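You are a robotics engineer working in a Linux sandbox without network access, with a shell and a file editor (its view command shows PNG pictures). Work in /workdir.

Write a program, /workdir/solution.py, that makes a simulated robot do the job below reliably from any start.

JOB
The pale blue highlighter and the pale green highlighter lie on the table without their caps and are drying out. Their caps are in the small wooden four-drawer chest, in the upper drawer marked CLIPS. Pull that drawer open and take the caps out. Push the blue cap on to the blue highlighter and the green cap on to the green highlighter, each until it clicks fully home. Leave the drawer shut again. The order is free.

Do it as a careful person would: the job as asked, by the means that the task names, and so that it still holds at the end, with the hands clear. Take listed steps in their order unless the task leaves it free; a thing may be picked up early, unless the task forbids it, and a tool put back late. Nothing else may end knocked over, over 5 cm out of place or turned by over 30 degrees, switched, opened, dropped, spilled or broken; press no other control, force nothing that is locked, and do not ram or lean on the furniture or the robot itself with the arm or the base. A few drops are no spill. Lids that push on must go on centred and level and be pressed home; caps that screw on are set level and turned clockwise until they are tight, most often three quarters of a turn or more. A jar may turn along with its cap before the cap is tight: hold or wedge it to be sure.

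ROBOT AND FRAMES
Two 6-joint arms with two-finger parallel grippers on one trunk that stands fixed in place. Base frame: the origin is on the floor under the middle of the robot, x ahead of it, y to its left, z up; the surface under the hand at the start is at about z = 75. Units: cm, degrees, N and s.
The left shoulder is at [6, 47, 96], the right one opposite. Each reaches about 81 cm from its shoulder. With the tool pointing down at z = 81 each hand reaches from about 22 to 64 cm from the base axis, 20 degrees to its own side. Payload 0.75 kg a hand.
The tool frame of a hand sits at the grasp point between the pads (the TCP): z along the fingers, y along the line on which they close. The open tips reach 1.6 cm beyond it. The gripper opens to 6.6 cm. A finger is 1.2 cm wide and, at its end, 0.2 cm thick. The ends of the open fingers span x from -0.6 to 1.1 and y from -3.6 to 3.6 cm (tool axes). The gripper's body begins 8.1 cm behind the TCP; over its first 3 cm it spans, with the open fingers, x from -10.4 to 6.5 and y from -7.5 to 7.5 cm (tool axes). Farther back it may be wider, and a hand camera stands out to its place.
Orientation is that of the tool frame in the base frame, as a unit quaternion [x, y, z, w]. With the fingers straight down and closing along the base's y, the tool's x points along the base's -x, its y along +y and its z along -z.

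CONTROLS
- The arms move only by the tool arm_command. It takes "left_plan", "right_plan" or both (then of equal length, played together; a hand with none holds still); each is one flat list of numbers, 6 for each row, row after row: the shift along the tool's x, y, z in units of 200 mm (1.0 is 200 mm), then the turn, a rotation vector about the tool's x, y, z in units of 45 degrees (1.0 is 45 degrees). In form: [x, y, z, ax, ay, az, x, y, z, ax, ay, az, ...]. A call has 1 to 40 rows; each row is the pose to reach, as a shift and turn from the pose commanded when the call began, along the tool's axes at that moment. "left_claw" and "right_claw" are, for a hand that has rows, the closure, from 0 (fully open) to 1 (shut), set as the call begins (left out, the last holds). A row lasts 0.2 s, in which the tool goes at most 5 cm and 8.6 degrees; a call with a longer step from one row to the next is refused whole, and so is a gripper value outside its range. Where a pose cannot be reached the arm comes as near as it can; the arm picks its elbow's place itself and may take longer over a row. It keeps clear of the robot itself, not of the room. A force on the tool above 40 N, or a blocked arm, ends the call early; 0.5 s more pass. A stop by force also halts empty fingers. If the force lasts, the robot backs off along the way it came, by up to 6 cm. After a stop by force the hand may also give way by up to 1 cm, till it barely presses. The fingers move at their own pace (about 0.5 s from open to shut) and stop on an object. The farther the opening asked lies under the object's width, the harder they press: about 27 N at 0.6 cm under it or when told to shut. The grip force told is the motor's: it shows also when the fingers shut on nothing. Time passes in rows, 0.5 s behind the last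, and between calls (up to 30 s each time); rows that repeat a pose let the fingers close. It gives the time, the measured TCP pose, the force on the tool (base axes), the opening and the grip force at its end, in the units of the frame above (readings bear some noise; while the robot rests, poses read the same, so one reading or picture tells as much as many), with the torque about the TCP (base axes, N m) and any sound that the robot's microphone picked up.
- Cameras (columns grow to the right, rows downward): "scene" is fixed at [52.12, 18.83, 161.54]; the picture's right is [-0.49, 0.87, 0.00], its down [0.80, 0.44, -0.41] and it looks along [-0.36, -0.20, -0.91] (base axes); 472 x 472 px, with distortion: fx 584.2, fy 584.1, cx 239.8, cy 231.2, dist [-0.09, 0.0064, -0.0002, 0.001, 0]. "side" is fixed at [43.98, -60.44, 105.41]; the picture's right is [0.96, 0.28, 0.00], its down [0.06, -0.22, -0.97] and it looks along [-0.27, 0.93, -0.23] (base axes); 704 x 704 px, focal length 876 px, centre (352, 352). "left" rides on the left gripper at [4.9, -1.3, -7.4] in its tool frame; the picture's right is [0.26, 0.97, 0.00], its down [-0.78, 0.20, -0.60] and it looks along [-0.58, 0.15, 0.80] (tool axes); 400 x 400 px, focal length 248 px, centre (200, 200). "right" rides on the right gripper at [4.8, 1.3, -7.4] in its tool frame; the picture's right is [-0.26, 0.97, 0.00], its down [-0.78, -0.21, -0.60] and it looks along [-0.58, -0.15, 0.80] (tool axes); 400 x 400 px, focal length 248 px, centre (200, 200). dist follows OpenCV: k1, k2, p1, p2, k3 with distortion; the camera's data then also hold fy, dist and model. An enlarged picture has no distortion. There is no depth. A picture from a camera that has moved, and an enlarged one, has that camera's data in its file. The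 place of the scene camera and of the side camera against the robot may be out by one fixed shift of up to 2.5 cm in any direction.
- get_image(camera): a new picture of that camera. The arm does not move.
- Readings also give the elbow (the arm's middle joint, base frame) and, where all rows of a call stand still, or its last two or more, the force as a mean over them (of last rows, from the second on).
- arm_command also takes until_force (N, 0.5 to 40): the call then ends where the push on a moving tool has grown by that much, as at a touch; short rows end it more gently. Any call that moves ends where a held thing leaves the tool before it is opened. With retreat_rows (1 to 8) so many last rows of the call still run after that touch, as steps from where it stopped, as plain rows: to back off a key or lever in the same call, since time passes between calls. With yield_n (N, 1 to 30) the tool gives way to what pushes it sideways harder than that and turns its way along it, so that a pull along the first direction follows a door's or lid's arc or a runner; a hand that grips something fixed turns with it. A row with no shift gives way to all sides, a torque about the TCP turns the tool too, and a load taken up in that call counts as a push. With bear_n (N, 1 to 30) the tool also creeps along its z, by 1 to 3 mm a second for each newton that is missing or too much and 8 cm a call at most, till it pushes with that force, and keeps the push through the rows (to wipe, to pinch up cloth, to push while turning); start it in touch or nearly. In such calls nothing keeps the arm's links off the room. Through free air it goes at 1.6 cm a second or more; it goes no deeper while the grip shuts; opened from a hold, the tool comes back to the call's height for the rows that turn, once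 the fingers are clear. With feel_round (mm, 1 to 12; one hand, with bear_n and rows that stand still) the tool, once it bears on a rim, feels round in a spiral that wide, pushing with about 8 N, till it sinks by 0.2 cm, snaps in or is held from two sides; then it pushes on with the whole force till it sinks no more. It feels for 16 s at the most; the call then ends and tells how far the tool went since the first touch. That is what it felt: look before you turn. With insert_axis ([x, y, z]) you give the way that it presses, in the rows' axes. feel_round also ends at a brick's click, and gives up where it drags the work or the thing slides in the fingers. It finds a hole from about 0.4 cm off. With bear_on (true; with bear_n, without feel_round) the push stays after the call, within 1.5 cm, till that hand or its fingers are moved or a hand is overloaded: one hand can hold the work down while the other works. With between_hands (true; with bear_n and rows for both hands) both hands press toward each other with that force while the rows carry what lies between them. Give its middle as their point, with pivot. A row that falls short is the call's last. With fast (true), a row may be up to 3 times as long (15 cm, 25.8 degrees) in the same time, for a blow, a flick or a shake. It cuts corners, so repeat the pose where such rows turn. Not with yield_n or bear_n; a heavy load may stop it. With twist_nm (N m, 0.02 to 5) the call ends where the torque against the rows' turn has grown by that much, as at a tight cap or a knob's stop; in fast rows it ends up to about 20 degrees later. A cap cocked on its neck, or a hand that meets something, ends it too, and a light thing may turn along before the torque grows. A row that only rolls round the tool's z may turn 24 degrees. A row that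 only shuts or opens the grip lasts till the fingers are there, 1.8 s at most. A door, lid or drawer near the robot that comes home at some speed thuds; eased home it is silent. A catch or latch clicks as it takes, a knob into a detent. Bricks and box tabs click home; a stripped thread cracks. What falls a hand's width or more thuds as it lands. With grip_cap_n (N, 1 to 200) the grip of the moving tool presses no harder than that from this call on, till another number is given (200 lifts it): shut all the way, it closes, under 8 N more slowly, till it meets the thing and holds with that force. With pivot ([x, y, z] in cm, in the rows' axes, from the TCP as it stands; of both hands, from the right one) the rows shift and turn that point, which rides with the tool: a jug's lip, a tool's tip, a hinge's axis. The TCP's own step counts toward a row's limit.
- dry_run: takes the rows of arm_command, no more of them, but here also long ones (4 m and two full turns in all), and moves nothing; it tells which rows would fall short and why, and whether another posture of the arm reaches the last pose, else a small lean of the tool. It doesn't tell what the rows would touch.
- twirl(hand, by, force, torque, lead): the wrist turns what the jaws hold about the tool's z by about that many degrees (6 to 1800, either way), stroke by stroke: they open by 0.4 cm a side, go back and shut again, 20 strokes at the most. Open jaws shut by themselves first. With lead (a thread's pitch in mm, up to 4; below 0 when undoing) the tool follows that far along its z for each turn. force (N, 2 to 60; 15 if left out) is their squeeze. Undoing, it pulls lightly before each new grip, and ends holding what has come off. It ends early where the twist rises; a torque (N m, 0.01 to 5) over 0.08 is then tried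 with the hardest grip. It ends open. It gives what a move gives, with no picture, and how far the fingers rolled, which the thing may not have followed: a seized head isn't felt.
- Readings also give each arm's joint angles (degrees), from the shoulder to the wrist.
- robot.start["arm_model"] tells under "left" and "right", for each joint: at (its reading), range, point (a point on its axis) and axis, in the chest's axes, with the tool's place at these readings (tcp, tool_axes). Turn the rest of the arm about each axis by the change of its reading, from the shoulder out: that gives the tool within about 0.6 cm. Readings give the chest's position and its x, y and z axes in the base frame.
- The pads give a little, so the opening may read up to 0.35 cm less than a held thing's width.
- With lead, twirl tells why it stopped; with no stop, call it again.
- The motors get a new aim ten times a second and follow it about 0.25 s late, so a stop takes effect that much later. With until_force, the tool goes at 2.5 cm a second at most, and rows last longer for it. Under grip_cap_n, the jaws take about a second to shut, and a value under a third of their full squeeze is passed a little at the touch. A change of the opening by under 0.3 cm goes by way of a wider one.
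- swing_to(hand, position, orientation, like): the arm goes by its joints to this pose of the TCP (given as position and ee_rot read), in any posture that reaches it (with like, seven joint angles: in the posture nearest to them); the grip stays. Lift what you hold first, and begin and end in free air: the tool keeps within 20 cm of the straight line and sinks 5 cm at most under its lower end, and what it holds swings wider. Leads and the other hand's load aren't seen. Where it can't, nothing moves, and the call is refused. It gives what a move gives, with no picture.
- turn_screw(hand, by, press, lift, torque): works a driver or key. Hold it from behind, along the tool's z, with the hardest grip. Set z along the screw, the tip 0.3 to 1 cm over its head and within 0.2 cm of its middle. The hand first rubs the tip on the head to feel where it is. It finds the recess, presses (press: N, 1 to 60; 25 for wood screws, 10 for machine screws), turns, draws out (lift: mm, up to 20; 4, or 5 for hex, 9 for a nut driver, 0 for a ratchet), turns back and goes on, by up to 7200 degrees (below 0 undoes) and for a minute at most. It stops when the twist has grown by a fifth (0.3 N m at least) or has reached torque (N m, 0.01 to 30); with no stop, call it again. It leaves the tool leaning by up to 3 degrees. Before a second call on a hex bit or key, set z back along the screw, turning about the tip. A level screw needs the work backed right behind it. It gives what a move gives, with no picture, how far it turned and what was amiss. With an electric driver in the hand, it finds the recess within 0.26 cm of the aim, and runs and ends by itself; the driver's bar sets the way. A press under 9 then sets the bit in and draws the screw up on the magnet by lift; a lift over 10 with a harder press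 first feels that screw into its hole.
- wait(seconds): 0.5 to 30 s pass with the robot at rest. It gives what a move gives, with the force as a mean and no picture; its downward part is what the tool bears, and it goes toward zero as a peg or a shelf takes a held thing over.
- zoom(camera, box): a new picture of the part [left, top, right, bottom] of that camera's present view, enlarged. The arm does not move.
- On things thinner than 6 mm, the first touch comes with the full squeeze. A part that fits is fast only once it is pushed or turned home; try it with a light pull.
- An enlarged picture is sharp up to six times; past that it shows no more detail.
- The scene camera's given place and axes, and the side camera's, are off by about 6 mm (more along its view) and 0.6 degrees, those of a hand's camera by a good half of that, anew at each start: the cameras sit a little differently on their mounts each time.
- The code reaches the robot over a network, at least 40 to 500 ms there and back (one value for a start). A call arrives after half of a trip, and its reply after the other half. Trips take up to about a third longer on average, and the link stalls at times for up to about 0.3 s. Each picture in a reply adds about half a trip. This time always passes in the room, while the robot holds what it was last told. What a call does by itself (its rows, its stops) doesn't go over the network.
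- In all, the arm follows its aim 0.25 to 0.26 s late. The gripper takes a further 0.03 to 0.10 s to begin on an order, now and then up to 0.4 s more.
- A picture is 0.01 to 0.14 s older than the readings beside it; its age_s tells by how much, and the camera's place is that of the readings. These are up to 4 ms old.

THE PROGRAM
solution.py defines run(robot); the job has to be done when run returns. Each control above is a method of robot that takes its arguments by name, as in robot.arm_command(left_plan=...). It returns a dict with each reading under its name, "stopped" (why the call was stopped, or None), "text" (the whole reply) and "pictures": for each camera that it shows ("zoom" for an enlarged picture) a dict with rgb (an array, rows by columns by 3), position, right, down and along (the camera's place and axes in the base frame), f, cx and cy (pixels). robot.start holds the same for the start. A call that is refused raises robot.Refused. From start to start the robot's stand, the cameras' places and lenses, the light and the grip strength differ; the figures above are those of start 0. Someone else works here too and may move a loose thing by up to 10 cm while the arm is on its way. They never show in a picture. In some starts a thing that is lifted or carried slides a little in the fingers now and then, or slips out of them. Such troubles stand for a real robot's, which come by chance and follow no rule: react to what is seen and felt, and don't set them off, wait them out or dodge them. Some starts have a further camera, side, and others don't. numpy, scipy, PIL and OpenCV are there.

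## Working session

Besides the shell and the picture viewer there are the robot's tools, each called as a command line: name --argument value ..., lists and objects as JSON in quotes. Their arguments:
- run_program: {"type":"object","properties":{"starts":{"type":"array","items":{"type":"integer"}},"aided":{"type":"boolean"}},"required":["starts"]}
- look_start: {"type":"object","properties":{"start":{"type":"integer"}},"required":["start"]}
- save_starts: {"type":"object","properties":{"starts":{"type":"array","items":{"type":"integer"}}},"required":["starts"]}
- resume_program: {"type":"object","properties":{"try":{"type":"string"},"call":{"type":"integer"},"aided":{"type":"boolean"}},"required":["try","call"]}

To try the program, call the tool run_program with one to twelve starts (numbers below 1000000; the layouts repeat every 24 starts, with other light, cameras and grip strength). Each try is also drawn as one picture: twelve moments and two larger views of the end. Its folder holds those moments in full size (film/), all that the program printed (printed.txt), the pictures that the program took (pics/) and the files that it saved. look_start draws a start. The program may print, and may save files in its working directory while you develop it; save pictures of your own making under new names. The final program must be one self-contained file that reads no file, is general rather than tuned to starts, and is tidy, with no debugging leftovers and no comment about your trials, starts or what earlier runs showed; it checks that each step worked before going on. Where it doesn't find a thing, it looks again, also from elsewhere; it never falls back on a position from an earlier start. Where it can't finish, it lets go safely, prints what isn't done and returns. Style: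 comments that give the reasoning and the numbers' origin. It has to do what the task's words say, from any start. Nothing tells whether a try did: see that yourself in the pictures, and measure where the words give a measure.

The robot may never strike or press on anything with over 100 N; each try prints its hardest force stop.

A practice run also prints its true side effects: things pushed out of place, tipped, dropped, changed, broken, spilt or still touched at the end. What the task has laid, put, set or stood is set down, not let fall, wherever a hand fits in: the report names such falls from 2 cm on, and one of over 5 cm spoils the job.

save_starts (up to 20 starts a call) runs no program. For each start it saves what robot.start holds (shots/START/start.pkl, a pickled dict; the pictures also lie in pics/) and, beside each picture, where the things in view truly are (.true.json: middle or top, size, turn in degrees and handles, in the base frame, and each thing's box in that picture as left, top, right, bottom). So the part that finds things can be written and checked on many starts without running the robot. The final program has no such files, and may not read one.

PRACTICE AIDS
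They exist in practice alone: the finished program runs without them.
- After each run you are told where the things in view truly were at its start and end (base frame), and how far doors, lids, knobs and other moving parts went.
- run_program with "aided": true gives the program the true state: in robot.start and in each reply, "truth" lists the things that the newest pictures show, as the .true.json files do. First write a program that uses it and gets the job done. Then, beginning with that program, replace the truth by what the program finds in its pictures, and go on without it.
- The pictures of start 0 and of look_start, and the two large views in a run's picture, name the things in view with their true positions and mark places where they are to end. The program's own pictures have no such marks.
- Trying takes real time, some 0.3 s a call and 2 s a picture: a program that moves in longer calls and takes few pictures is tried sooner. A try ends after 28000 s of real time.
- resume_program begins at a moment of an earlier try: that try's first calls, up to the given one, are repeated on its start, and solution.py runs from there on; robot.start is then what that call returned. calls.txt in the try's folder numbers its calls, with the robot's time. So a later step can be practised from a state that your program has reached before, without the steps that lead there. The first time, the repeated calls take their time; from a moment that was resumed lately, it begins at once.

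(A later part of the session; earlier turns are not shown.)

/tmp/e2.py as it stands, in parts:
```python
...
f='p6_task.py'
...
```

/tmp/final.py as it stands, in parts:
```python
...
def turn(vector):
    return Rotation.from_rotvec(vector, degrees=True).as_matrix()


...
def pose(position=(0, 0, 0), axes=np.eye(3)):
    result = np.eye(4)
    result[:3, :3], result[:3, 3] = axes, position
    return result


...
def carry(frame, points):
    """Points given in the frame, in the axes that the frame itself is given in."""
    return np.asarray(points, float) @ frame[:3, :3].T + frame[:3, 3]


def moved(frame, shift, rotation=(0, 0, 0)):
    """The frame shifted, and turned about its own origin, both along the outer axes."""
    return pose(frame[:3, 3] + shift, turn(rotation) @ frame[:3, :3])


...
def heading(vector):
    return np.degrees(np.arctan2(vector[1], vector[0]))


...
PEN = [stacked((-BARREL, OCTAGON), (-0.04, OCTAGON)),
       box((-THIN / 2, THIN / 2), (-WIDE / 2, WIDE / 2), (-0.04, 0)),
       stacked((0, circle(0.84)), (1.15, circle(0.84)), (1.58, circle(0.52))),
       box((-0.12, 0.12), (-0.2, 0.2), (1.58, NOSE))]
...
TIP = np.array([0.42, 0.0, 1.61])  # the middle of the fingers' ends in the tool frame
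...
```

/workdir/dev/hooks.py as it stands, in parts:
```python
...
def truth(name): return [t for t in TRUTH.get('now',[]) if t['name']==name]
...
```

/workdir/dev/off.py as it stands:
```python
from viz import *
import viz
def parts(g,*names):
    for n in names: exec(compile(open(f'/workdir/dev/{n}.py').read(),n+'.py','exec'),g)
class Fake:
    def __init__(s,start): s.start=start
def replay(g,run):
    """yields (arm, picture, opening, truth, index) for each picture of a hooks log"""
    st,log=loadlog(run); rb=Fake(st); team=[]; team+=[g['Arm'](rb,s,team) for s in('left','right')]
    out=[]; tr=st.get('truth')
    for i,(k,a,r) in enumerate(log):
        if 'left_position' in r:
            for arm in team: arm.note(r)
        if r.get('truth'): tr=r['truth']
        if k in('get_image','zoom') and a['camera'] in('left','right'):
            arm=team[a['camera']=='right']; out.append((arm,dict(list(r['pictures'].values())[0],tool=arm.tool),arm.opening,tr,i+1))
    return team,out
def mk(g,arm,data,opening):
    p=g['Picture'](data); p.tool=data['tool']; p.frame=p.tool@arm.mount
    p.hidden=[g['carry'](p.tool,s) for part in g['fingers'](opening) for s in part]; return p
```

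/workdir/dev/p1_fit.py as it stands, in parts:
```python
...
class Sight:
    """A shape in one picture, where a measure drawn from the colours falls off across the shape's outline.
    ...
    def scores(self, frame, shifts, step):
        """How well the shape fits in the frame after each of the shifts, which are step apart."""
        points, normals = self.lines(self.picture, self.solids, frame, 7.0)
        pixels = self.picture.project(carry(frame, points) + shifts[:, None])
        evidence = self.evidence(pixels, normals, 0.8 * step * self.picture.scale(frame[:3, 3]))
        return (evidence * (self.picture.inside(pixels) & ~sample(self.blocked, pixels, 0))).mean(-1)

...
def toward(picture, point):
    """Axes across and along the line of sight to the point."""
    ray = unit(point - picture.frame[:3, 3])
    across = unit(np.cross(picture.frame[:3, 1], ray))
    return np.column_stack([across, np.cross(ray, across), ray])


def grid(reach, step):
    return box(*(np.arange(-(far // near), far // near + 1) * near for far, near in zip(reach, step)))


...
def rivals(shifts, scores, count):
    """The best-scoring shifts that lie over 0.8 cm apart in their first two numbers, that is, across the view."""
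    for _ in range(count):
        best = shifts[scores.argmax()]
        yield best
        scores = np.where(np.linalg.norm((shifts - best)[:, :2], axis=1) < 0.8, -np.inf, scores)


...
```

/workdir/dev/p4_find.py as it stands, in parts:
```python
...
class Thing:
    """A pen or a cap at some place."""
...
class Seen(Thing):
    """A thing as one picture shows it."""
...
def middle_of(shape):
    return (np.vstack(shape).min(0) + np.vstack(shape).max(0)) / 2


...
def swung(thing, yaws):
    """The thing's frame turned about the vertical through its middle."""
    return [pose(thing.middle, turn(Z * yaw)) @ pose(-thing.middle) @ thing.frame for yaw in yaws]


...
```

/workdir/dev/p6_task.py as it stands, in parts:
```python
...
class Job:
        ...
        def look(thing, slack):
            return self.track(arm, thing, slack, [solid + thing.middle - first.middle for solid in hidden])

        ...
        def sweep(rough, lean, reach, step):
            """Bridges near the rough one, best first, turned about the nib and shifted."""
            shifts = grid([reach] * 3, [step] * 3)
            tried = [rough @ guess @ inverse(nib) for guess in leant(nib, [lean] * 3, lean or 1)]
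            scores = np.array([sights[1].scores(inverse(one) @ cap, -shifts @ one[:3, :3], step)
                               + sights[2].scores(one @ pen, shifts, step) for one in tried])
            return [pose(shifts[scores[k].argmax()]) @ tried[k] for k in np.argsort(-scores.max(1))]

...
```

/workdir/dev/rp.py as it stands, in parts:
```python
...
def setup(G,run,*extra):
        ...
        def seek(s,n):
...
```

```bash
cd /workdir && cat dev/hooks.py; cat dev/p1_fit.py; cat dev/ed.py; cat dev/fin.sh; ls dev | tr '\n' ' '
```

```text
# ======== development hooks
import pickle, sys, time, os
np.set_printoptions(precision=2, suppress=True, linewidth=220)
LOG=[]; TRUTH={}; STATE={}; JOB=[]; SHAPES=[id(PEN),id(CAP),id(CAPPED)]
_job_init=Job.__init__
def _spy_job(self,robot): _job_init(self,robot); JOB[:]=[self]
Job.__init__=_spy_job
class Spy:
    def __init__(s,r): s._r=r; s.start=r.start; s.Refused=r.Refused; s.t=0; s.n=0; s._keep(r.start)
    def _keep(s,r):
        if r.get('truth'): TRUTH['now']=r['truth']
        if 'time' in r: s.t=r['time']
    def __getattr__(s,k):
        f=getattr(s._r,k)
        def g(**a):
            s.n+=1
            if JOB and k in('zoom','get_image'):
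                j=JOB[0]; STATE[s.n]=dict(mounts=[a.mount for a in j.team],held={a.side:(SHAPES.index(id(v[0])),v[1]) for a,v in j.held.items()},bridge=j.bridge,twist=j.twist,chest=j.chest,out=j.out)
            r=f(**a); s._keep(r)
            LOG.append((k,a,{x:y for x,y in r.items()}))
            if r.get('stopped'): dbg('   STOP',r['stopped'])
            for key in r:
                if 'sound' in key or 'hear' in key: dbg('   SOUND',key,r[key])
            return r
        return g
def truth(name): return [t for t in TRUTH.get('now',[]) if t['name']==name]
def true_joint():
    P=[t for t in truth('highlighter') if t['centre'][2]>78]; C=[t for t in truth('highlighter cap') if t['tilt']>20 and t['centre'][2]>78]
    if not P or not C: return ''
    def d(t): a,b=np.radians([t['yaw'],t['tilt']]); g=np.sign(np.sin(a)); return np.array([g*np.cos(a)*np.sin(b),g*np.sin(a)*np.sin(b),np.cos(b)])
    p,c=P[0],C[0]; z=d(p); z=z*np.sign(z[1]); w=d(c); w=w*np.sign(w[1]); y=unit(np.cross(Z,z)); x=np.cross(y,z)
    v=np.array(c['centre'])-1.8*w-np.array(p['centre'])-3.45*z
    return f"TRUE {np.array([v@x,v@y,v@z])} {p['yaw']:.0f}/{p['tilt']} {c['yaw']:.0f}/{c['tilt']}"
NF=[0]
_fit_init=Fit.__init__
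def _spy_fit(self,sights,place,spread,reaches,start=None):
    _fit_init(self,sights,place,spread,reaches,start)
    self._dbg=(sights,place(np.zeros(len(spread)) if start is None else np.array(start,float)))
Fit.__init__=_spy_fit
def show(fit,name):
    sights,f0=fit._dbg; pics={}
    for s,a,b in zip(sights,f0,fit.frames):
        p=s.picture
        if id(p.rgb) not in pics:
            im=np.ascontiguousarray((255*(p.rgb[...,::-1]/255.)**.75).astype(np.uint8))
            pics[id(p.rgb)]=im
        im=pics[id(p.rgb)]
        pts,nr,fd,cl=s.edges(b,3); px=p.project(carry(b,pts)); ok=cl&(abs(((px-fd)*nr).sum(1))<1.5)
        for q,o in zip(px,ok): cv2.circle(im,(int(q[0]*8-4),int(q[1]*8-4)),5,(0,200,0) if o else (0,0,255),-1,cv2.LINE_AA,3)
    os.makedirs('dbg',exist_ok=True)
    for im in pics.values():
        NF[0]+=1
        cv2.putText(im,f'{np.round(fit.share,2)} {fit.seen}',(3,im.shape[0]-6),0,.42,(0,255,255),1,cv2.LINE_AA)
        cv2.imwrite(f'dbg/{NF[0]:03d}_{name}.jpg',im,[1,90])
SPY=[None]
def dbg(*a):
    with open('dbg.txt','a') as f: print(f'[{SPY[0].n} t={SPY[0].t:.0f}]',*a,file=f)
_run=run
def run(robot):
    SPY[0]=Spy(robot)
    try: _run(SPY[0])
    except Exception as e:
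        import traceback; dbg(traceback.format_exc()); print('CRASH',repr(e))
    finally: pickle.dump((robot.start,LOG),open('log.pkl','wb')); pickle.dump(STATE,open('state.pkl','wb'))

# ---------------------------------------------------------------- pictures and the fit of shapes to their edges

class Picture:
    """A picture of a hand's camera, which has no distortion; .frame has the columns right, down, along and place."""

    def __init__(self, data):
        u, _, v = np.linalg.svd(np.column_stack([data["right"], data["down"], data["along"]]))
        self.frame = pose(data["position"], u @ v)
        self.f, self.centre = data["f"], np.array([data["cx"], data["cy"]])
        self.rgb = np.asarray(data["rgb"], np.float32)
        self.size = len(self.rgb)
        self.hidden = []  # convex solids that hide what lies behind them, in the frame's outer axes

    def without(self, solids):
        result = copy.copy(self)
        result.hidden = self.hidden + list(solids)
        return result

    def project(self, points):
        local = (np.asarray(points, float) - self.frame[:3, 3]) @ self.frame[:3, :3]
        return local[..., :2] / np.maximum(local[..., 2:], 0.5) * self.f + self.centre

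    def scale(self, point):
        """How many px a cm comes to at that point."""
        return self.f / np.linalg.norm(point - self.frame[:3, 3])

    def inside(self, pixels, margin=0):
        return ((pixels > margin) & (pixels < self.size - margin)).all(-1)

    def mask(self, solids, grow=0):
        result = np.zeros((self.size, self.size), np.uint8)
        for solid in solids:
            hull = cv2.convexHull(np.round((self.project(solid) - 0.5) * 8).astype(np.int32))
            cv2.fillConvexPoly(result, hull, 1, shift=3)
        kernel = cv2.getStructuringElement(cv2.MORPH_ELLIPSE, (2 * abs(grow) + 1,) * 2)
        return (cv2.dilate if grow > 0 else cv2.erode)(result, kernel) > 0

    def resample(self, image, points):
        """What the image (of this picture's size) shows at a grid of points in space; 0 outside it."""
        pixels = (self.project(points) - 0.5).astype(np.float32)
        return cv2.remap(image.astype(np.float32), pixels[..., 0], pixels[..., 1], cv2.INTER_LINEAR)


def sample(image, pixels, order=1):
    return map_coordinates(image, [pixels[..., 1] - 0.5, pixels[..., 0] - 0.5], order=order, mode="nearest")


def outline(picture, solids, frame, spacing=4.0):
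    """Points on the outline of convex solids given in the frame, with their outward normals in the picture."""
    hulls = []
    for solid in solids:
        pixels = picture.project(carry(frame, solid))
        order = cv2.convexHull(pixels.astype(np.float32), returnPoints=False).ravel()
        side = np.roll(pixels[order], -1, 0) - pixels[order]
        length = np.linalg.norm(side, axis=1) + 1e-9
        hulls.append((solid[order], pixels[order], np.c_[side[:, 1], -side[:, 0]] / length[:, None], length))
    points, normals = [], []
    for corners, _, normal, length in hulls:
        ends = np.cumsum(length)
        along = np.arange(spacing / 2, ends[-1], max(spacing, ends[-1] / 600))
        k = np.searchsorted(ends, along)
        share = 1 - (ends[k] - along) / length[k]
        local = corners[k] + share[:, None] * (np.roll(corners, -1, 0)[k] - corners[k])
        pixels = picture.project(carry(frame, local))
        free = np.ones(len(k), bool)
        for other, other_pixels, other_normal, _ in hulls:
            if other is not corners:
                free &= ((pixels[:, None] - other_pixels) * other_normal).sum(-1).max(1) > 1.5
        points.append(local[free])
        normals.append(normal[k][free])
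    return np.vstack(points), np.vstack(normals)


def wireframe(picture, solids, frame, spacing=4.0):
    """Like outline, but with the visible creases between facets too."""
    camera = carry(inverse(frame), picture.frame[:3, 3])
    hulls, ends = [ConvexHull(solid) for solid in solids], []
    for hull in hulls:
        facet, corner = np.nonzero(hull.neighbors > np.arange(len(hull.neighbors))[:, None])
        pair = hull.equations[[facet, hull.neighbors[facet, corner]]]
        facing = (pair @ np.r_[camera, 1] > 0).sum(0)
        shown = (facing == 1) | (facing == 2) & ((pair[0, :, :3] * pair[1, :, :3]).sum(1) < 0.87)  # 30 degrees
        ends.append(hull.points[hull.simplices[facet[:, None], (corner[:, None] + (1, 2)) % 3]][shown])
    ends = np.vstack(ends)
    side = np.diff(picture.project(carry(frame, ends)), axis=1)[:, 0]
    length = np.linalg.norm(side, axis=1) + 1e-9
    total = np.cumsum(length)
    along = np.arange(spacing / 2, total[-1], max(spacing, total[-1] / 1200))
    k = np.searchsorted(total, along)
    points = ends[k, 1] + ((total[k] - along) / length[k])[:, None] * (ends[k, 0] - ends[k, 1])
    free = np.ones(len(k), bool)
    for hull in hulls:  # a point is hidden if its line of sight enters a solid, taken a hair smaller, before it
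        near, far = (at @ hull.equations[:, :3].T + hull.equations[:, 3] + 0.01 for at in (camera, points))
        share = near / np.where(near == far, 1e-9, near - far)
        free &= np.where(near > far, share, 0).max(1) > np.where(near <= far, share, 1).min(1).clip(max=1)
    return points[free], (side[:, ::-1] * (1, -1) / length[:, None])[k][free]


class Sight:
    """A shape in one picture, where a measure drawn from the colours falls off across the shape's outline.

    A fall counts as an edge from contrast (per px) on; that is set a little above the grain of that measure.
    """

    lines = staticmethod(outline)

    def __init__(self, picture, solids, measure, contrast, margin=3):
        self.picture, self.solids, self.contrast = picture, solids, contrast
        self.image = measure(cv2.GaussianBlur(picture.rgb, (0, 0), 0.8))
        self.blocked = picture.mask(picture.hidden, margin)

    def fall(self, lines, side):
        """How steeply the measure falls along lines of points half a pixel apart, averaged to both sides."""
        profile = sum(sample(self.image, lines + k * side) for k in (-1, 0, 1)) / 3
        return -2 * gaussian_filter1d(profile, 1.5, axis=1, order=1, mode="nearest")

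    def edges(self, frame, reach):
        """The shape's points in view, their normals, where the steepest fall near each lies, and if it is clear."""
        points, normals = self.lines(self.picture, self.solids, frame)
        pixels = self.picture.project(carry(frame, points))
        keep = self.picture.inside(pixels, 3) & ~sample(self.blocked, pixels, 0)
        points, normals, pixels = points[keep], normals[keep], pixels[keep]
        steps = np.arange(-reach - 2, reach + 2.01, 0.5)
        across = pixels[:, None] + steps[:, None] * normals[:, None]
        fall = self.fall(across, normals[:, None, ::-1] * (1.5, -1.5))
        fall[sample(self.blocked, across, 0) | ~self.picture.inside(across, 1)] = 0
        peak = (fall >= np.roll(fall, 1, 1)) & (fall >= np.roll(fall, -1, 1)) & (np.abs(steps) <= reach)
        score = fall * peak * (1 - 0.5 * (steps / reach) ** 2)
        best, rows = np.clip(score.argmax(1), 1, len(steps) - 2), np.arange(len(points))
        before, top, after = (fall[rows, best + k] for k in (-1, 0, 1))
        offset = steps[best] + np.clip(0.25 * (before - after) / np.minimum(before - 2 * top + after, -1e-9), -0.5, 0.5)
        return points, normals, pixels + offset[:, None] * normals, (score[rows, best] > 0) & (top > self.contrast)

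    def evidence(self, pixels, normals, blur):
        """How much each pixel looks like an edge with that normal, give or take blur pixels."""
        across = normals * max(2.5, blur)
        fall = sample(self.image, pixels - across, 0) - sample(self.image, pixels + across, 0)
        return np.clip(fall, 0, 20 * self.contrast)

    def scores(self, frame, shifts, step):
        """How well the shape fits in the frame after each of the shifts, which are step apart."""
        points, normals = self.lines(self.picture, self.solids, frame, 7.0)
        pixels = self.picture.project(carry(frame, points) + shifts[:, None])
        evidence = self.evidence(pixels, normals, 0.8 * step * self.picture.scale(frame[:3, 3]))
        return (evidence * (self.picture.inside(pixels) & ~sample(self.blocked, pixels, 0))).mean(-1)

    def sweep(self, guesses, axes, reach, step):
        """The guesses, best first, each shifted along the axes by up to reach (three numbers) to where it fits best."""
        shifts = grid(reach, step) @ axes.T
        scores = np.array([self.scores(guess, shifts, min(step)) for guess in guesses])
        return [moved(guesses[k], shifts[scores[k].argmax()]) for k in np.argsort(-scores.max(1))]


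class CloseSight(Sight):
    """A shape so near that its facets show. A shaded facet may be darker than what is behind it, and a crease stronger
    than the outline beside it; so all edges are modelled, and any change of colour across them counts."""

    lines = staticmethod(wireframe)

    def __init__(self, picture, solids):
        super().__init__(picture, solids, lambda rgb: np.stack([brightness(rgb), 1.5 * coolness(rgb)]), 0.012)
        self.blocked |= cv2.erode((picture.rgb.min(-1) > 240).astype(np.uint8), np.ones((9, 9))) > 0  # overexposed
        self.maps = {}

    def fall(self, lines, side):
        profiles = [sum(sample(image, lines + k * side) for k in (-1, 0, 1)) / 3 for image in self.image]
        return 2 * np.linalg.norm(gaussian_filter1d(np.array(profiles), 1.5, axis=2, order=1, mode="nearest"), axis=0)

    def edge_maps(self, size):
        """For each of 12 directions, the edges that face that way, widened by size px; weak ones count nearly fully."""
        down, right = np.gradient([cv2.GaussianBlur(image, (0, 0), 0.8) for image in self.image], axis=(1, 2))
        whole, maps = np.sqrt((right ** 2 + down ** 2).sum(0)) + 1e-9, []
        for way in np.arange(12) * np.pi / 12:
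            part = np.linalg.norm(right * np.cos(way) + down * np.sin(way), axis=0)
            edges = ((part / whole) ** 8 * whole ** 2 / (whole ** 2 + 0.025 ** 2)).astype(np.float32)
            maps.append(cv2.GaussianBlur(cv2.dilate(edges, np.ones((size // 2 * 2 + 1,) * 2)), (0, 0), size / 2))
        return np.array(maps)

    def evidence(self, pixels, normals, blur):
        size = int(np.clip(round(blur), 1, 6))
        if size not in self.maps:
            self.maps[size] = self.edge_maps(size)
        column, row = np.clip(pixels, 0, self.picture.size - 1).astype(int).transpose(2, 0, 1)
        way = np.round(np.arctan2(normals[:, 1], normals[:, 0]) * 12 / np.pi).astype(int) % 12
        return self.maps[size][way, row, column] - 0.15  # a point in view with no edge at it counts against


def toward(picture, point):
    """Axes across and along the line of sight to the point."""
    ray = unit(point - picture.frame[:3, 3])
    across = unit(np.cross(picture.frame[:3, 1], ray))
    return np.column_stack([across, np.cross(ray, across), ray])


def grid(reach, step):
    return box(*(np.arange(-(far // near), far // near + 1) * near for far, near in zip(reach, step)))


def leant(frame, reach, step):
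    """The frame turned about its own axes in all ways, by up to reach (three numbers)."""
    return [nudged(frame, np.r_[0, 0, 0, lean]) for lean in grid(reach, [step] * 3)]


def rivals(shifts, scores, count):
    """The best-scoring shifts that lie over 0.8 cm apart in their first two numbers, that is, across the view."""
    for _ in range(count):
        best = shifts[scores.argmax()]
        yield best
        scores = np.where(np.linalg.norm((shifts - best)[:, :2], axis=1) < 0.8, -np.inf, scores)


def best_of(fits, enough):
    """The fit with the most points for it over those against it; or the first that is good enough and well in view."""
    tried = []
    for fit in fits:
        tried.append(fit)
        if fit.overall > enough and fit.seen.sum() > 0.7 * tried[0].seen.sum():
            return fit
    return max(tried, key=lambda fit: fit.seen.sum() * (fit.overall - 0.4))


class Fit:
    """Finds the numbers x that lay shapes on their edges.

    place(x) gives one frame for each sight; spread is how far each number is expected to lie from 0. For each
    sight .seen counts its outline points in view and .share tells which part of them has an edge within 1.5 px.
    That share is the test of every find: a right fit has 0.8 or more, less where shade or glare takes an edge away.
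    """

    EDGE_NOISE = 2.0  # px; well over one point's scatter, since neighbours along an edge err together

    def __init__(self, sights, place, spread, reaches, start=None):
        spread = np.asarray(spread, float)
        x = np.zeros(len(spread)) if start is None else np.array(start, float)
        for reach in reaches:
            edges = [sight.edges(frame, reach) for sight, frame in zip(sights, place(x))]

            def misses(values):
                return np.concatenate([
                    ((sight.picture.project(carry(frame, points)) - found) * normals).sum(1)
                    for sight, frame, (points, normals, found, _) in zip(sights, place(values), edges)])

            clear = np.concatenate([edge[3] for edge in edges])
            miss = misses(x)
            slope = np.column_stack([(misses(x + step) - miss) / 1e-3 for step in np.diag(spread * 1e-3)])
            step = np.zeros(len(x))
            for width in np.geomspace(1.5 * reach, max(1.0, reach / 4), 6):  # stray edges lose their weight by and by
                weight = clear / (1 + ((miss + slope @ step) / width) ** 2) ** 2 / max(self.EDGE_NOISE, reach / 2) ** 2
                normal = slope.T @ (weight[:, None] * slope) + np.eye(len(x))
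                step = -np.linalg.solve(normal, slope.T @ (weight * miss) + x / spread)
            x = x + step * spread
        good = np.split(clear & (np.abs(misses(x)) < 1.5), np.cumsum([len(edge[0]) for edge in edges])[:-1])
        self.x, self.frames = x, place(x)
        self.seen = np.array([len(part) for part in good])
        self.share = np.array([part.sum() / max(len(part), 1) for part in good])
        self.overall = self.share @ self.seen / max(self.seen.sum(), 1)


def fit_near(sight, guess, spread):
    """The fit of one shape from a guess that is within a few px."""
    return Fit([sight], lambda x: [nudged(guess, x)], spread, (6, 4, 3, 3))


def brightness(rgb):
    return np.log(rgb.mean(-1) + 12)


def darkness(rgb):
    return -brightness(rgb)


def blueness(rgb):
    """Wood and brass reflect little blue, so paper and pale plastic stand out against them in it."""
    return np.log(rgb[..., 2] + 12)


def woodness(rgb):
    """Red less blue, against the brightness round about: a ratio pixel by pixel would shift blurred edges."""
    return (rgb[..., 0] - rgb[..., 2]) / cv2.GaussianBlur(rgb[..., 0] + rgb[..., 2] + 20, (0, 0), 8)


def coolness(rgb):
    """Pale blue and pale green against wood, however each is shaded."""
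    return np.log((rgb[..., 1] + rgb[..., 2]) / 2 + 8) - np.log(rgb[..., 0] + 8)


def narrowing(picture, point, slack):
    """Reaches for a fit, in px: from what a slack of so many cm comes to at that point, down to 3."""
    return np.r_[np.geomspace(max(slack * picture.scale(point), 3), 3, 6), 3]
def sub(f,a,b,n=1):
    f='/workdir/dev/'+f; s=open(f).read(); assert s.count(a)>=1,(f,a); assert n==0 or s.count(a)==n,(f,a,s.count(a)); open(f,'w').write(s.replace(a,b))
def between(f,a,b,new):
    f='/workdir/dev/'+f; s=open(f).read(); assert s.count(a)==1,(a,s.count(a)); i=s.index(a); k=s.index(b,i); open(f,'w').write(s[:i]+new+s[k:])
#!/bin/bash
# the final, self-contained build
cd /workdir/dev; cat head.py p0_geom.py p1_fit.py p2_shapes.py p3_arm.py p4_find.py p5_plan.py p6_task.py | grep -v "dbg(\|show(" | python3 -c "
import re,sys
s=sys.stdin.read()
s=re.sub(r'\n+(# -{64} )',r'\n\n\n\1',s)
sys.stdout.write(s)" > ${1:-../solution.py}; python3 -m py_compile ${1:-../solution.py} && wc -l ${1:-../solution.py}
bak bak2 bak3 bak4 bak5 bak6 bak7 crop.py d.sh drawers.pkl e1.py e10.py e2.py e3.py e4.py e5.py e6.py e7.py e8.py e9.py ed.py fin.sh final_036.py g1.py g2.py g3.py g4.py g5.py geo.py head.py hooks.py inj.py kin.py laid.py lib0.py lint.py mk.sh mont.py off.py old_p6_a.py old_p6_b.py old_p6_c.py p0_geom.py p1_fit.py p2_shapes.py p3_arm.py p4_find.py p5_plan.py p6_task.py rp.py s.sh shapefit.py t1.py t10.py t11.py t12.py t13.py t14.py t15.py t16.py t17.py t18.py t19.py t2.py t20.py t21.py t22.py t23.py t24.py t25.py t26.py t27.py t28.py t29.py t3.py t30.py t31.py t32.py t33.py t34.py t35.py t36.py t37.py t38.py t39.py t4.py t40.py t41.py t42.py t43.py t44.py t45.py t46.py t47.py t48.py t49.py t49b.py t5.py t50.py t51.py t52.py t53.py t6.py t60.py t61.py t62.py t63.py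 t7.py t70.py t8.py t9.py tr.py viz.py 
```

```bash
cd /workdir && cat dev/rp.py; cat dev/t63.py | head -60; nproc; cat dev/p0_geom.py | head -40
```

```text
"""replays a hooks log: pictures are served in order, arm readings follow"""
from off import *
import os,shutil
def setup(G,run,*extra):
    parts(G,'p0_geom','p1_fit','p2_shapes','p3_arm','p4_find','p5_plan','p6_task',*extra); G.setdefault('run',None); parts(G,'hooks')
    st,log=loadlog(run); os.makedirs('/tmp/rp',exist_ok=True); os.chdir('/tmp/rp'); shutil.rmtree('dbg',ignore_errors=True)
    class Rb:
        start=st; n=0
        def seek(s,n):
            for k,a,r in log[:n-1]:
                if 'left_position' in r:
                    for arm in j.team: arm.note(r)
            s.n=n-1
            f=f'/workdir/runs/{run}/state.pkl'
            if os.path.exists(f):
                S=pickle.load(open(f,'rb')); t=S[min(k for k in S if k>=n)]
                for a,m in zip(j.team,t['mounts']): a.mount=m
                j.held={a:([G['PEN'],G['CAP'],G['CAPPED']][t['held'][a.side][0]],t['held'][a.side][1]) for a in j.team if a.side in t['held']}
                j.bridge,j.twist,j.chest,j.out=t['bridge'],t['twist'],t['chest'],t['out']
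        def _pic(s,camera,**kw):
            while not(log[s.n][0] in('zoom','get_image') and log[s.n][1]['camera']==camera): s.n+=1
            r=log[s.n][2]; s.n+=1
            if r.get('truth'): G['TRUTH']['now']=r['truth']
            d=list(r['pictures'].values())[0]; return {'pictures':{'zoom':d,camera:d}}
        zoom=get_image=_pic
        def wait(s,**k): return {}
    rb=Rb(); j=G['Job'](rb); G['dbg']=lambda *a: print(rb.n,' '.join(' '.join(map(str,a)).split()))
    return j,rb,log
import pickle,glob,re,numpy as np
np.set_printoptions(precision=0,suppress=True,linewidth=200)
for d in sorted(glob.glob('/workdir/runs/03[23]_*')):
    st,log=pickle.load(open(d+'/log.pkl','rb')); txt=open(d+'/dbg.txt').read()
    F={s:np.array([np.linalg.norm(r[s+'_contact_force']) if s+'_contact_force' in r else 0 for k,a,r in log]) for s in('left','right')}
    out=[]
    for m in re.finditer(r'\[(\d+) t=\d+\] slid \[ *(-?[\d.]+)',txt):
        n=int(m.group(1)); out.append((round(float(m.group(2))),F['left'][n-4:n+2]))
    print(d[-12:],[(int(F[s].max()),int(F[s].argmax())+1) for s in F],out[:4])
2
import copy
from contextlib import suppress
from functools import partial
from itertools import islice, product

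import cv2
import numpy as np
from scipy.ndimage import gaussian_filter1d, map_coordinates
from scipy.spatial import ConvexHull
from scipy.spatial.transform import Rotation

X, Y, Z = np.eye(3)


# ---------------------------------------------------------------- poses (4 x 4 matrices; cm, degrees)

def turn(vector):
    return Rotation.from_rotvec(vector, degrees=True).as_matrix()


def turn_vector(matrix):
    return Rotation.from_matrix(matrix).as_rotvec(degrees=True)


def unit(vector):
    return np.asarray(vector, float) / np.linalg.norm(vector)


def angle(a, b):
    return np.degrees(np.arccos(np.clip(unit(a) @ unit(b), -1, 1)))


def pose(position=(0, 0, 0), axes=np.eye(3)):
    result = np.eye(4)
    result[:3, :3], result[:3, 3] = axes, position
    return result


def inverse(frame):
    return pose(-frame[:3, :3].T @ frame[:3, 3], frame[:3, :3].T)
```

```bash
cd /workdir/dev && cat > t80.py <<'E'
import sys,re,glob
from rp import *
G=globals()
for run in sys.argv[1:]:
    j,rb,log=setup(G,run)
    lines=open(f'/workdir/runs/{run}/dbg.txt').read().split('\n'); pens=[]; side=None
    for l in lines:
        m=re.match(r'\[(\d+) t=\d+\] table (\w+) 4 False \[(.*?)\] \[(.*?)\] \S+ \d+ (\S+)',l)
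        if m: pens.append((int(m[1]),np.array(m[3].split(),float),np.array(m[4].split(),float),float(m[5])))
        m=re.match(r'\[(\d+) t=\d+\] realign',l)
        if m and pens and log[int(m[1])-1][1]['camera']=='right':
            n=int(m[1]); rb.seek(n); arm=j.right; arm.still=True; pic=arm.look()
            last=[p for p in pens if p[0]==pens[-1][0]]
            _,mid,ax,tint=min(last,key=lambda p:np.linalg.norm((p[1]-carry(arm.tool,TIP)-np.array([0,3,0]))[:2]))
            if n-pens[-1][0]>8: continue
            thing=Thing(PEN,pose(mid,turn(Z*heading(ax))@turn(Y*90))@pose(-middle_of(PEN)),tint)
            sight=Sight(pic,PEN,brightness,0.02)
            shifts,axes=grid((6,6,0),(.25,.25,1)),toward(pic,thing.middle); out={}
            for roll in (0,90):
                tried=[]
                for shift in rivals(shifts,sight.scores(thing.frame,shifts@axes.T,.5),8):
                    near=Thing(PEN,moved(thing.frame,axes@shift)@pose(axes=turn(Z*roll)))
                    guess=sight.sweep(swung(near,range(-9,10,3)),toward(pic,near.middle),(1.2,1.2,2),(.12,.12,.5))[0]
                    tried.append(Seen(sight,guess,[1,1,1,5,3,3],.4))
                b=max(tried,key=lambda f:f.seen*(f.share-.6)); out[roll]=(round(float(b.share),2),int(b.seen),round(float(b.seen*(b.share-.6)),1),round(float(b.middle[2]),1))
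            z=[t['centre'][2] for t in sorted(truth('highlighter'),key=lambda t:np.linalg.norm(np.array(t['centre'])-mid))][:1]
            print(run,n,z,out,'NARROW' if out[90][2]>out[0][2] else '',flush=True)
E
(python3 t80.py 038_start210 038_start211 038_start212 038_start213 038_start217 038_start218 038_start219 > /tmp/a.txt 2>&1 &) ; timeout 560 python3 t80.py 037_start20{0,1,2,3,4,5,6,7,8,9} > /tmp/b.txt 2>&1; sleep 5; cat /tmp/a.txt /tmp/b.txt
```

```text
Traceback (most recent call last):
  File "/workdir/dev/t80.py", line 6, in <module>
    lines=open(f'/workdir/runs/{run}/dbg.txt').read().split('\n'); pens=[]; side=None
          ~~~~^^^^^^^^^^^^^^^^^^^^^^^^^^^^^^^^
FileNotFoundError: [Errno 2] No such file or directory: '/workdir/runs/<function run at 0x7efeb569fe20>/dbg.txt'
Traceback (most recent call last):
  File "/workdir/dev/t80.py", line 6, in <module>
    lines=open(f'/workdir/runs/{run}/dbg.txt').read().split('\n'); pens=[]; side=None
          ~~~~^^^^^^^^^^^^^^^^^^^^^^^^^^^^^^^^
FileNotFoundError: [Errno 2] No such file or directory: '/workdir/runs/<function run at 0x7fa6bc963e20>/dbg.txt'
```

```bash
cd /workdir/dev && sed -i 's/for run in/for name in/; s/setup(G,run)/setup(G,name)/; s/{run}/{name}/; s/print(run,/print(name,/' t80.py
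(python3 t80.py 038_start210 038_start211 038_start212 038_start213 038_start217 038_start218 038_start219 > /tmp/a.txt 2>&1 &) ; timeout 560 python3 t80.py 037_start20{0,1,2,3,4,5,6,7,8,9} > /tmp/b.txt 2>&1; sleep 5; cat /tmp/a.txt /tmp/b.txt
```

```text
038_start210 48 [75.6] {0: (1.0, 82, 32.8, 75.8), 90: (0.8, 92, 18.8, 78.4)} 
038_start210 92 [75.7] {0: (0.96, 85, 31.0, 75.7), 90: (0.96, 85, 31.0, 76.1)} 
038_start210 203 [75.7] {0: (0.94, 71, 24.4, 73.6), 90: (0.97, 80, 30.0, 76.1)} NARROW
038_start210 216 [75.7] {0: (0.91, 74, 22.6, 72.7), 90: (0.99, 85, 33.0, 75.9)} NARROW
038_start210 236 [75.7] {0: (0.96, 72, 25.8, 73.3), 90: (0.99, 79, 30.6, 75.7)} NARROW
038_start210 258 [75.7] {0: (0.89, 75, 22.0, 73.2), 90: (0.99, 84, 32.6, 75.9)} NARROW
038_start210 274 [75.7] {0: (0.91, 74, 22.6, 73.6), 90: (0.99, 81, 31.4, 75.8)} NARROW
038_start210 290 [75.7] {0: (0.96, 72, 25.8, 73.4), 90: (0.97, 79, 29.6, 75.8)} NARROW
038_start210 310 [75.7] {0: (0.96, 73, 26.2, 73.6), 90: (0.99, 79, 30.6, 75.8)} NARROW
038_start210 329 [75.7] {0: (0.95, 73, 25.2, 73.6), 90: (0.97, 79, 29.6, 75.8)} NARROW
038_start210 349 [75.6] {0: (1.0, 83, 33.2, 75.8), 90: (0.77, 96, 16.4, 78.8)} 
038_start211 48 [75.6] {0: (1.0, 83, 33.2, 76.2), 90: (0.81, 95, 20.0, 79.0)} 
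038_start211 173 [75.6] {0: (1.0, 82, 32.8, 76.2), 90: (0.8, 98, 19.2, 79.2)} 
038_start211 198 [75.6] {0: (1.0, 85, 34.0, 76.2), 90: (0.84, 98, 23.2, 78.8)} 
038_start212 48 [75.6] {0: (1.0, 82, 32.8, 75.2), 90: (0.8, 93, 18.2, 78.1)} 
038_start212 64 [75.6] {0: (1.0, 85, 34.0, 75.3), 90: (0.8, 97, 19.8, 77.9)} 
038_start212 187 [75.6] {0: (1.0, 81, 32.4, 75.2), 90: (0.81, 93, 19.2, 78.2)} 
038_start212 263 [75.6] {0: (1.0, 82, 32.8, 75.1), 90: (0.78, 97, 17.8, 78.0)} 
038_start213 48 [75.6] {0: (1.0, 83, 33.2, 75.9), 90: (0.81, 95, 20.0, 78.3)} 
038_start213 236 [75.6] {0: (1.0, 53, 21.2, 75.5), 90: (1.0, 52, 20.8, 77.8)} 
038_start213 281 [75.6] {0: (1.0, 84, 33.6, 75.9), 90: (0.8, 99, 19.6, 78.7)} 
038_start213 360 [75.6] {0: (1.0, 82, 32.8, 75.8), 90: (0.8, 98, 19.2, 78.7)} 
038_start217 48 [75.6] {0: (1.0, 87, 34.8, 76.3), 90: (0.83, 99, 22.6, 78.6)} 
037_start200 48 [75.6] {0: (1.0, 87, 34.8, 76.1), 90: (0.75, 106, 15.4, 79.1)} 
037_start200 148 [75.6] {0: (1.0, 86, 34.4, 76.2), 90: (0.84, 85, 20.0, 75.3)} 
037_start201 48 [75.6] {0: (1.0, 82, 32.8, 76.0), 90: (0.77, 97, 16.8, 79.2)} 
037_start201 174 [75.6] {0: (1.0, 82, 32.8, 75.9), 90: (0.78, 92, 16.8, 79.0)} 
037_start202 49 [75.6] {0: (1.0, 90, 36.0, 75.9), 90: (0.76, 106, 17.4, 78.9)} 
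037_start202 159 [75.6] {0: (1.0, 90, 36.0, 76.0), 90: (0.79, 107, 19.8, 79.1)} 
037_start203 49 [75.6] {0: (1.0, 86, 34.4, 76.1), 90: (0.84, 83, 20.2, 75.9)} 
037_start203 65 [75.6] {0: (1.0, 85, 34.0, 76.1), 90: (0.77, 101, 17.4, 79.2)} 
037_start203 165 [75.6] {0: (1.0, 84, 33.6, 76.2), 90: (0.77, 101, 17.4, 79.2)} 
037_start204 48 [75.6] {0: (1.0, 84, 33.6, 76.1), 90: (0.77, 101, 17.4, 79.0)} 
037_start204 153 [75.6] {0: (1.0, 82, 32.8, 76.2), 90: (0.84, 98, 23.2, 78.6)} 
037_start205 49 [75.6] {0: (1.0, 81, 32.4, 76.5), 90: (0.72, 98, 12.2, 79.2)} 
037_start205 185 [75.6] {0: (1.0, 83, 33.2, 76.6), 90: (0.74, 102, 13.8, 79.4)} 
037_start206 49 [75.6] {0: (1.0, 87, 34.8, 76.2), 90: (0.77, 105, 18.0, 79.2)} 
037_start206 157 [75.6] {0: (1.0, 86, 34.4, 76.2), 90: (0.75, 105, 16.0, 79.5)} 
037_start207 48 [75.6] {0: (1.0, 82, 32.8, 75.7), 90: (0.8, 90, 18.0, 77.9)} 
037_start207 176 [75.6] {0: (1.0, 82, 32.8, 75.6), 90: (0.74, 96, 13.4, 78.9)} 
037_start208 49 [75.6] {0: (1.0, 79, 31.6, 75.8), 90: (0.75, 96, 14.4, 79.4)} 
037_start208 65 [75.6] {0: (0.99, 84, 32.6, 75.7), 90: (0.74, 99, 13.6, 78.7)} 
037_start208 200 [75.6] {0: (0.98, 81, 30.4, 76.0), 90: (0.74, 97, 13.8, 79.2)} 
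037_start209 48 [75.6] {0: (1.0, 84, 33.6, 75.5), 90: (0.78, 100, 18.0, 78.4)} 
037_start209 189 [75.6] {0: (1.0, 83, 33.2, 75.3), 90: (0.75, 97, 14.8, 78.1)} 
```

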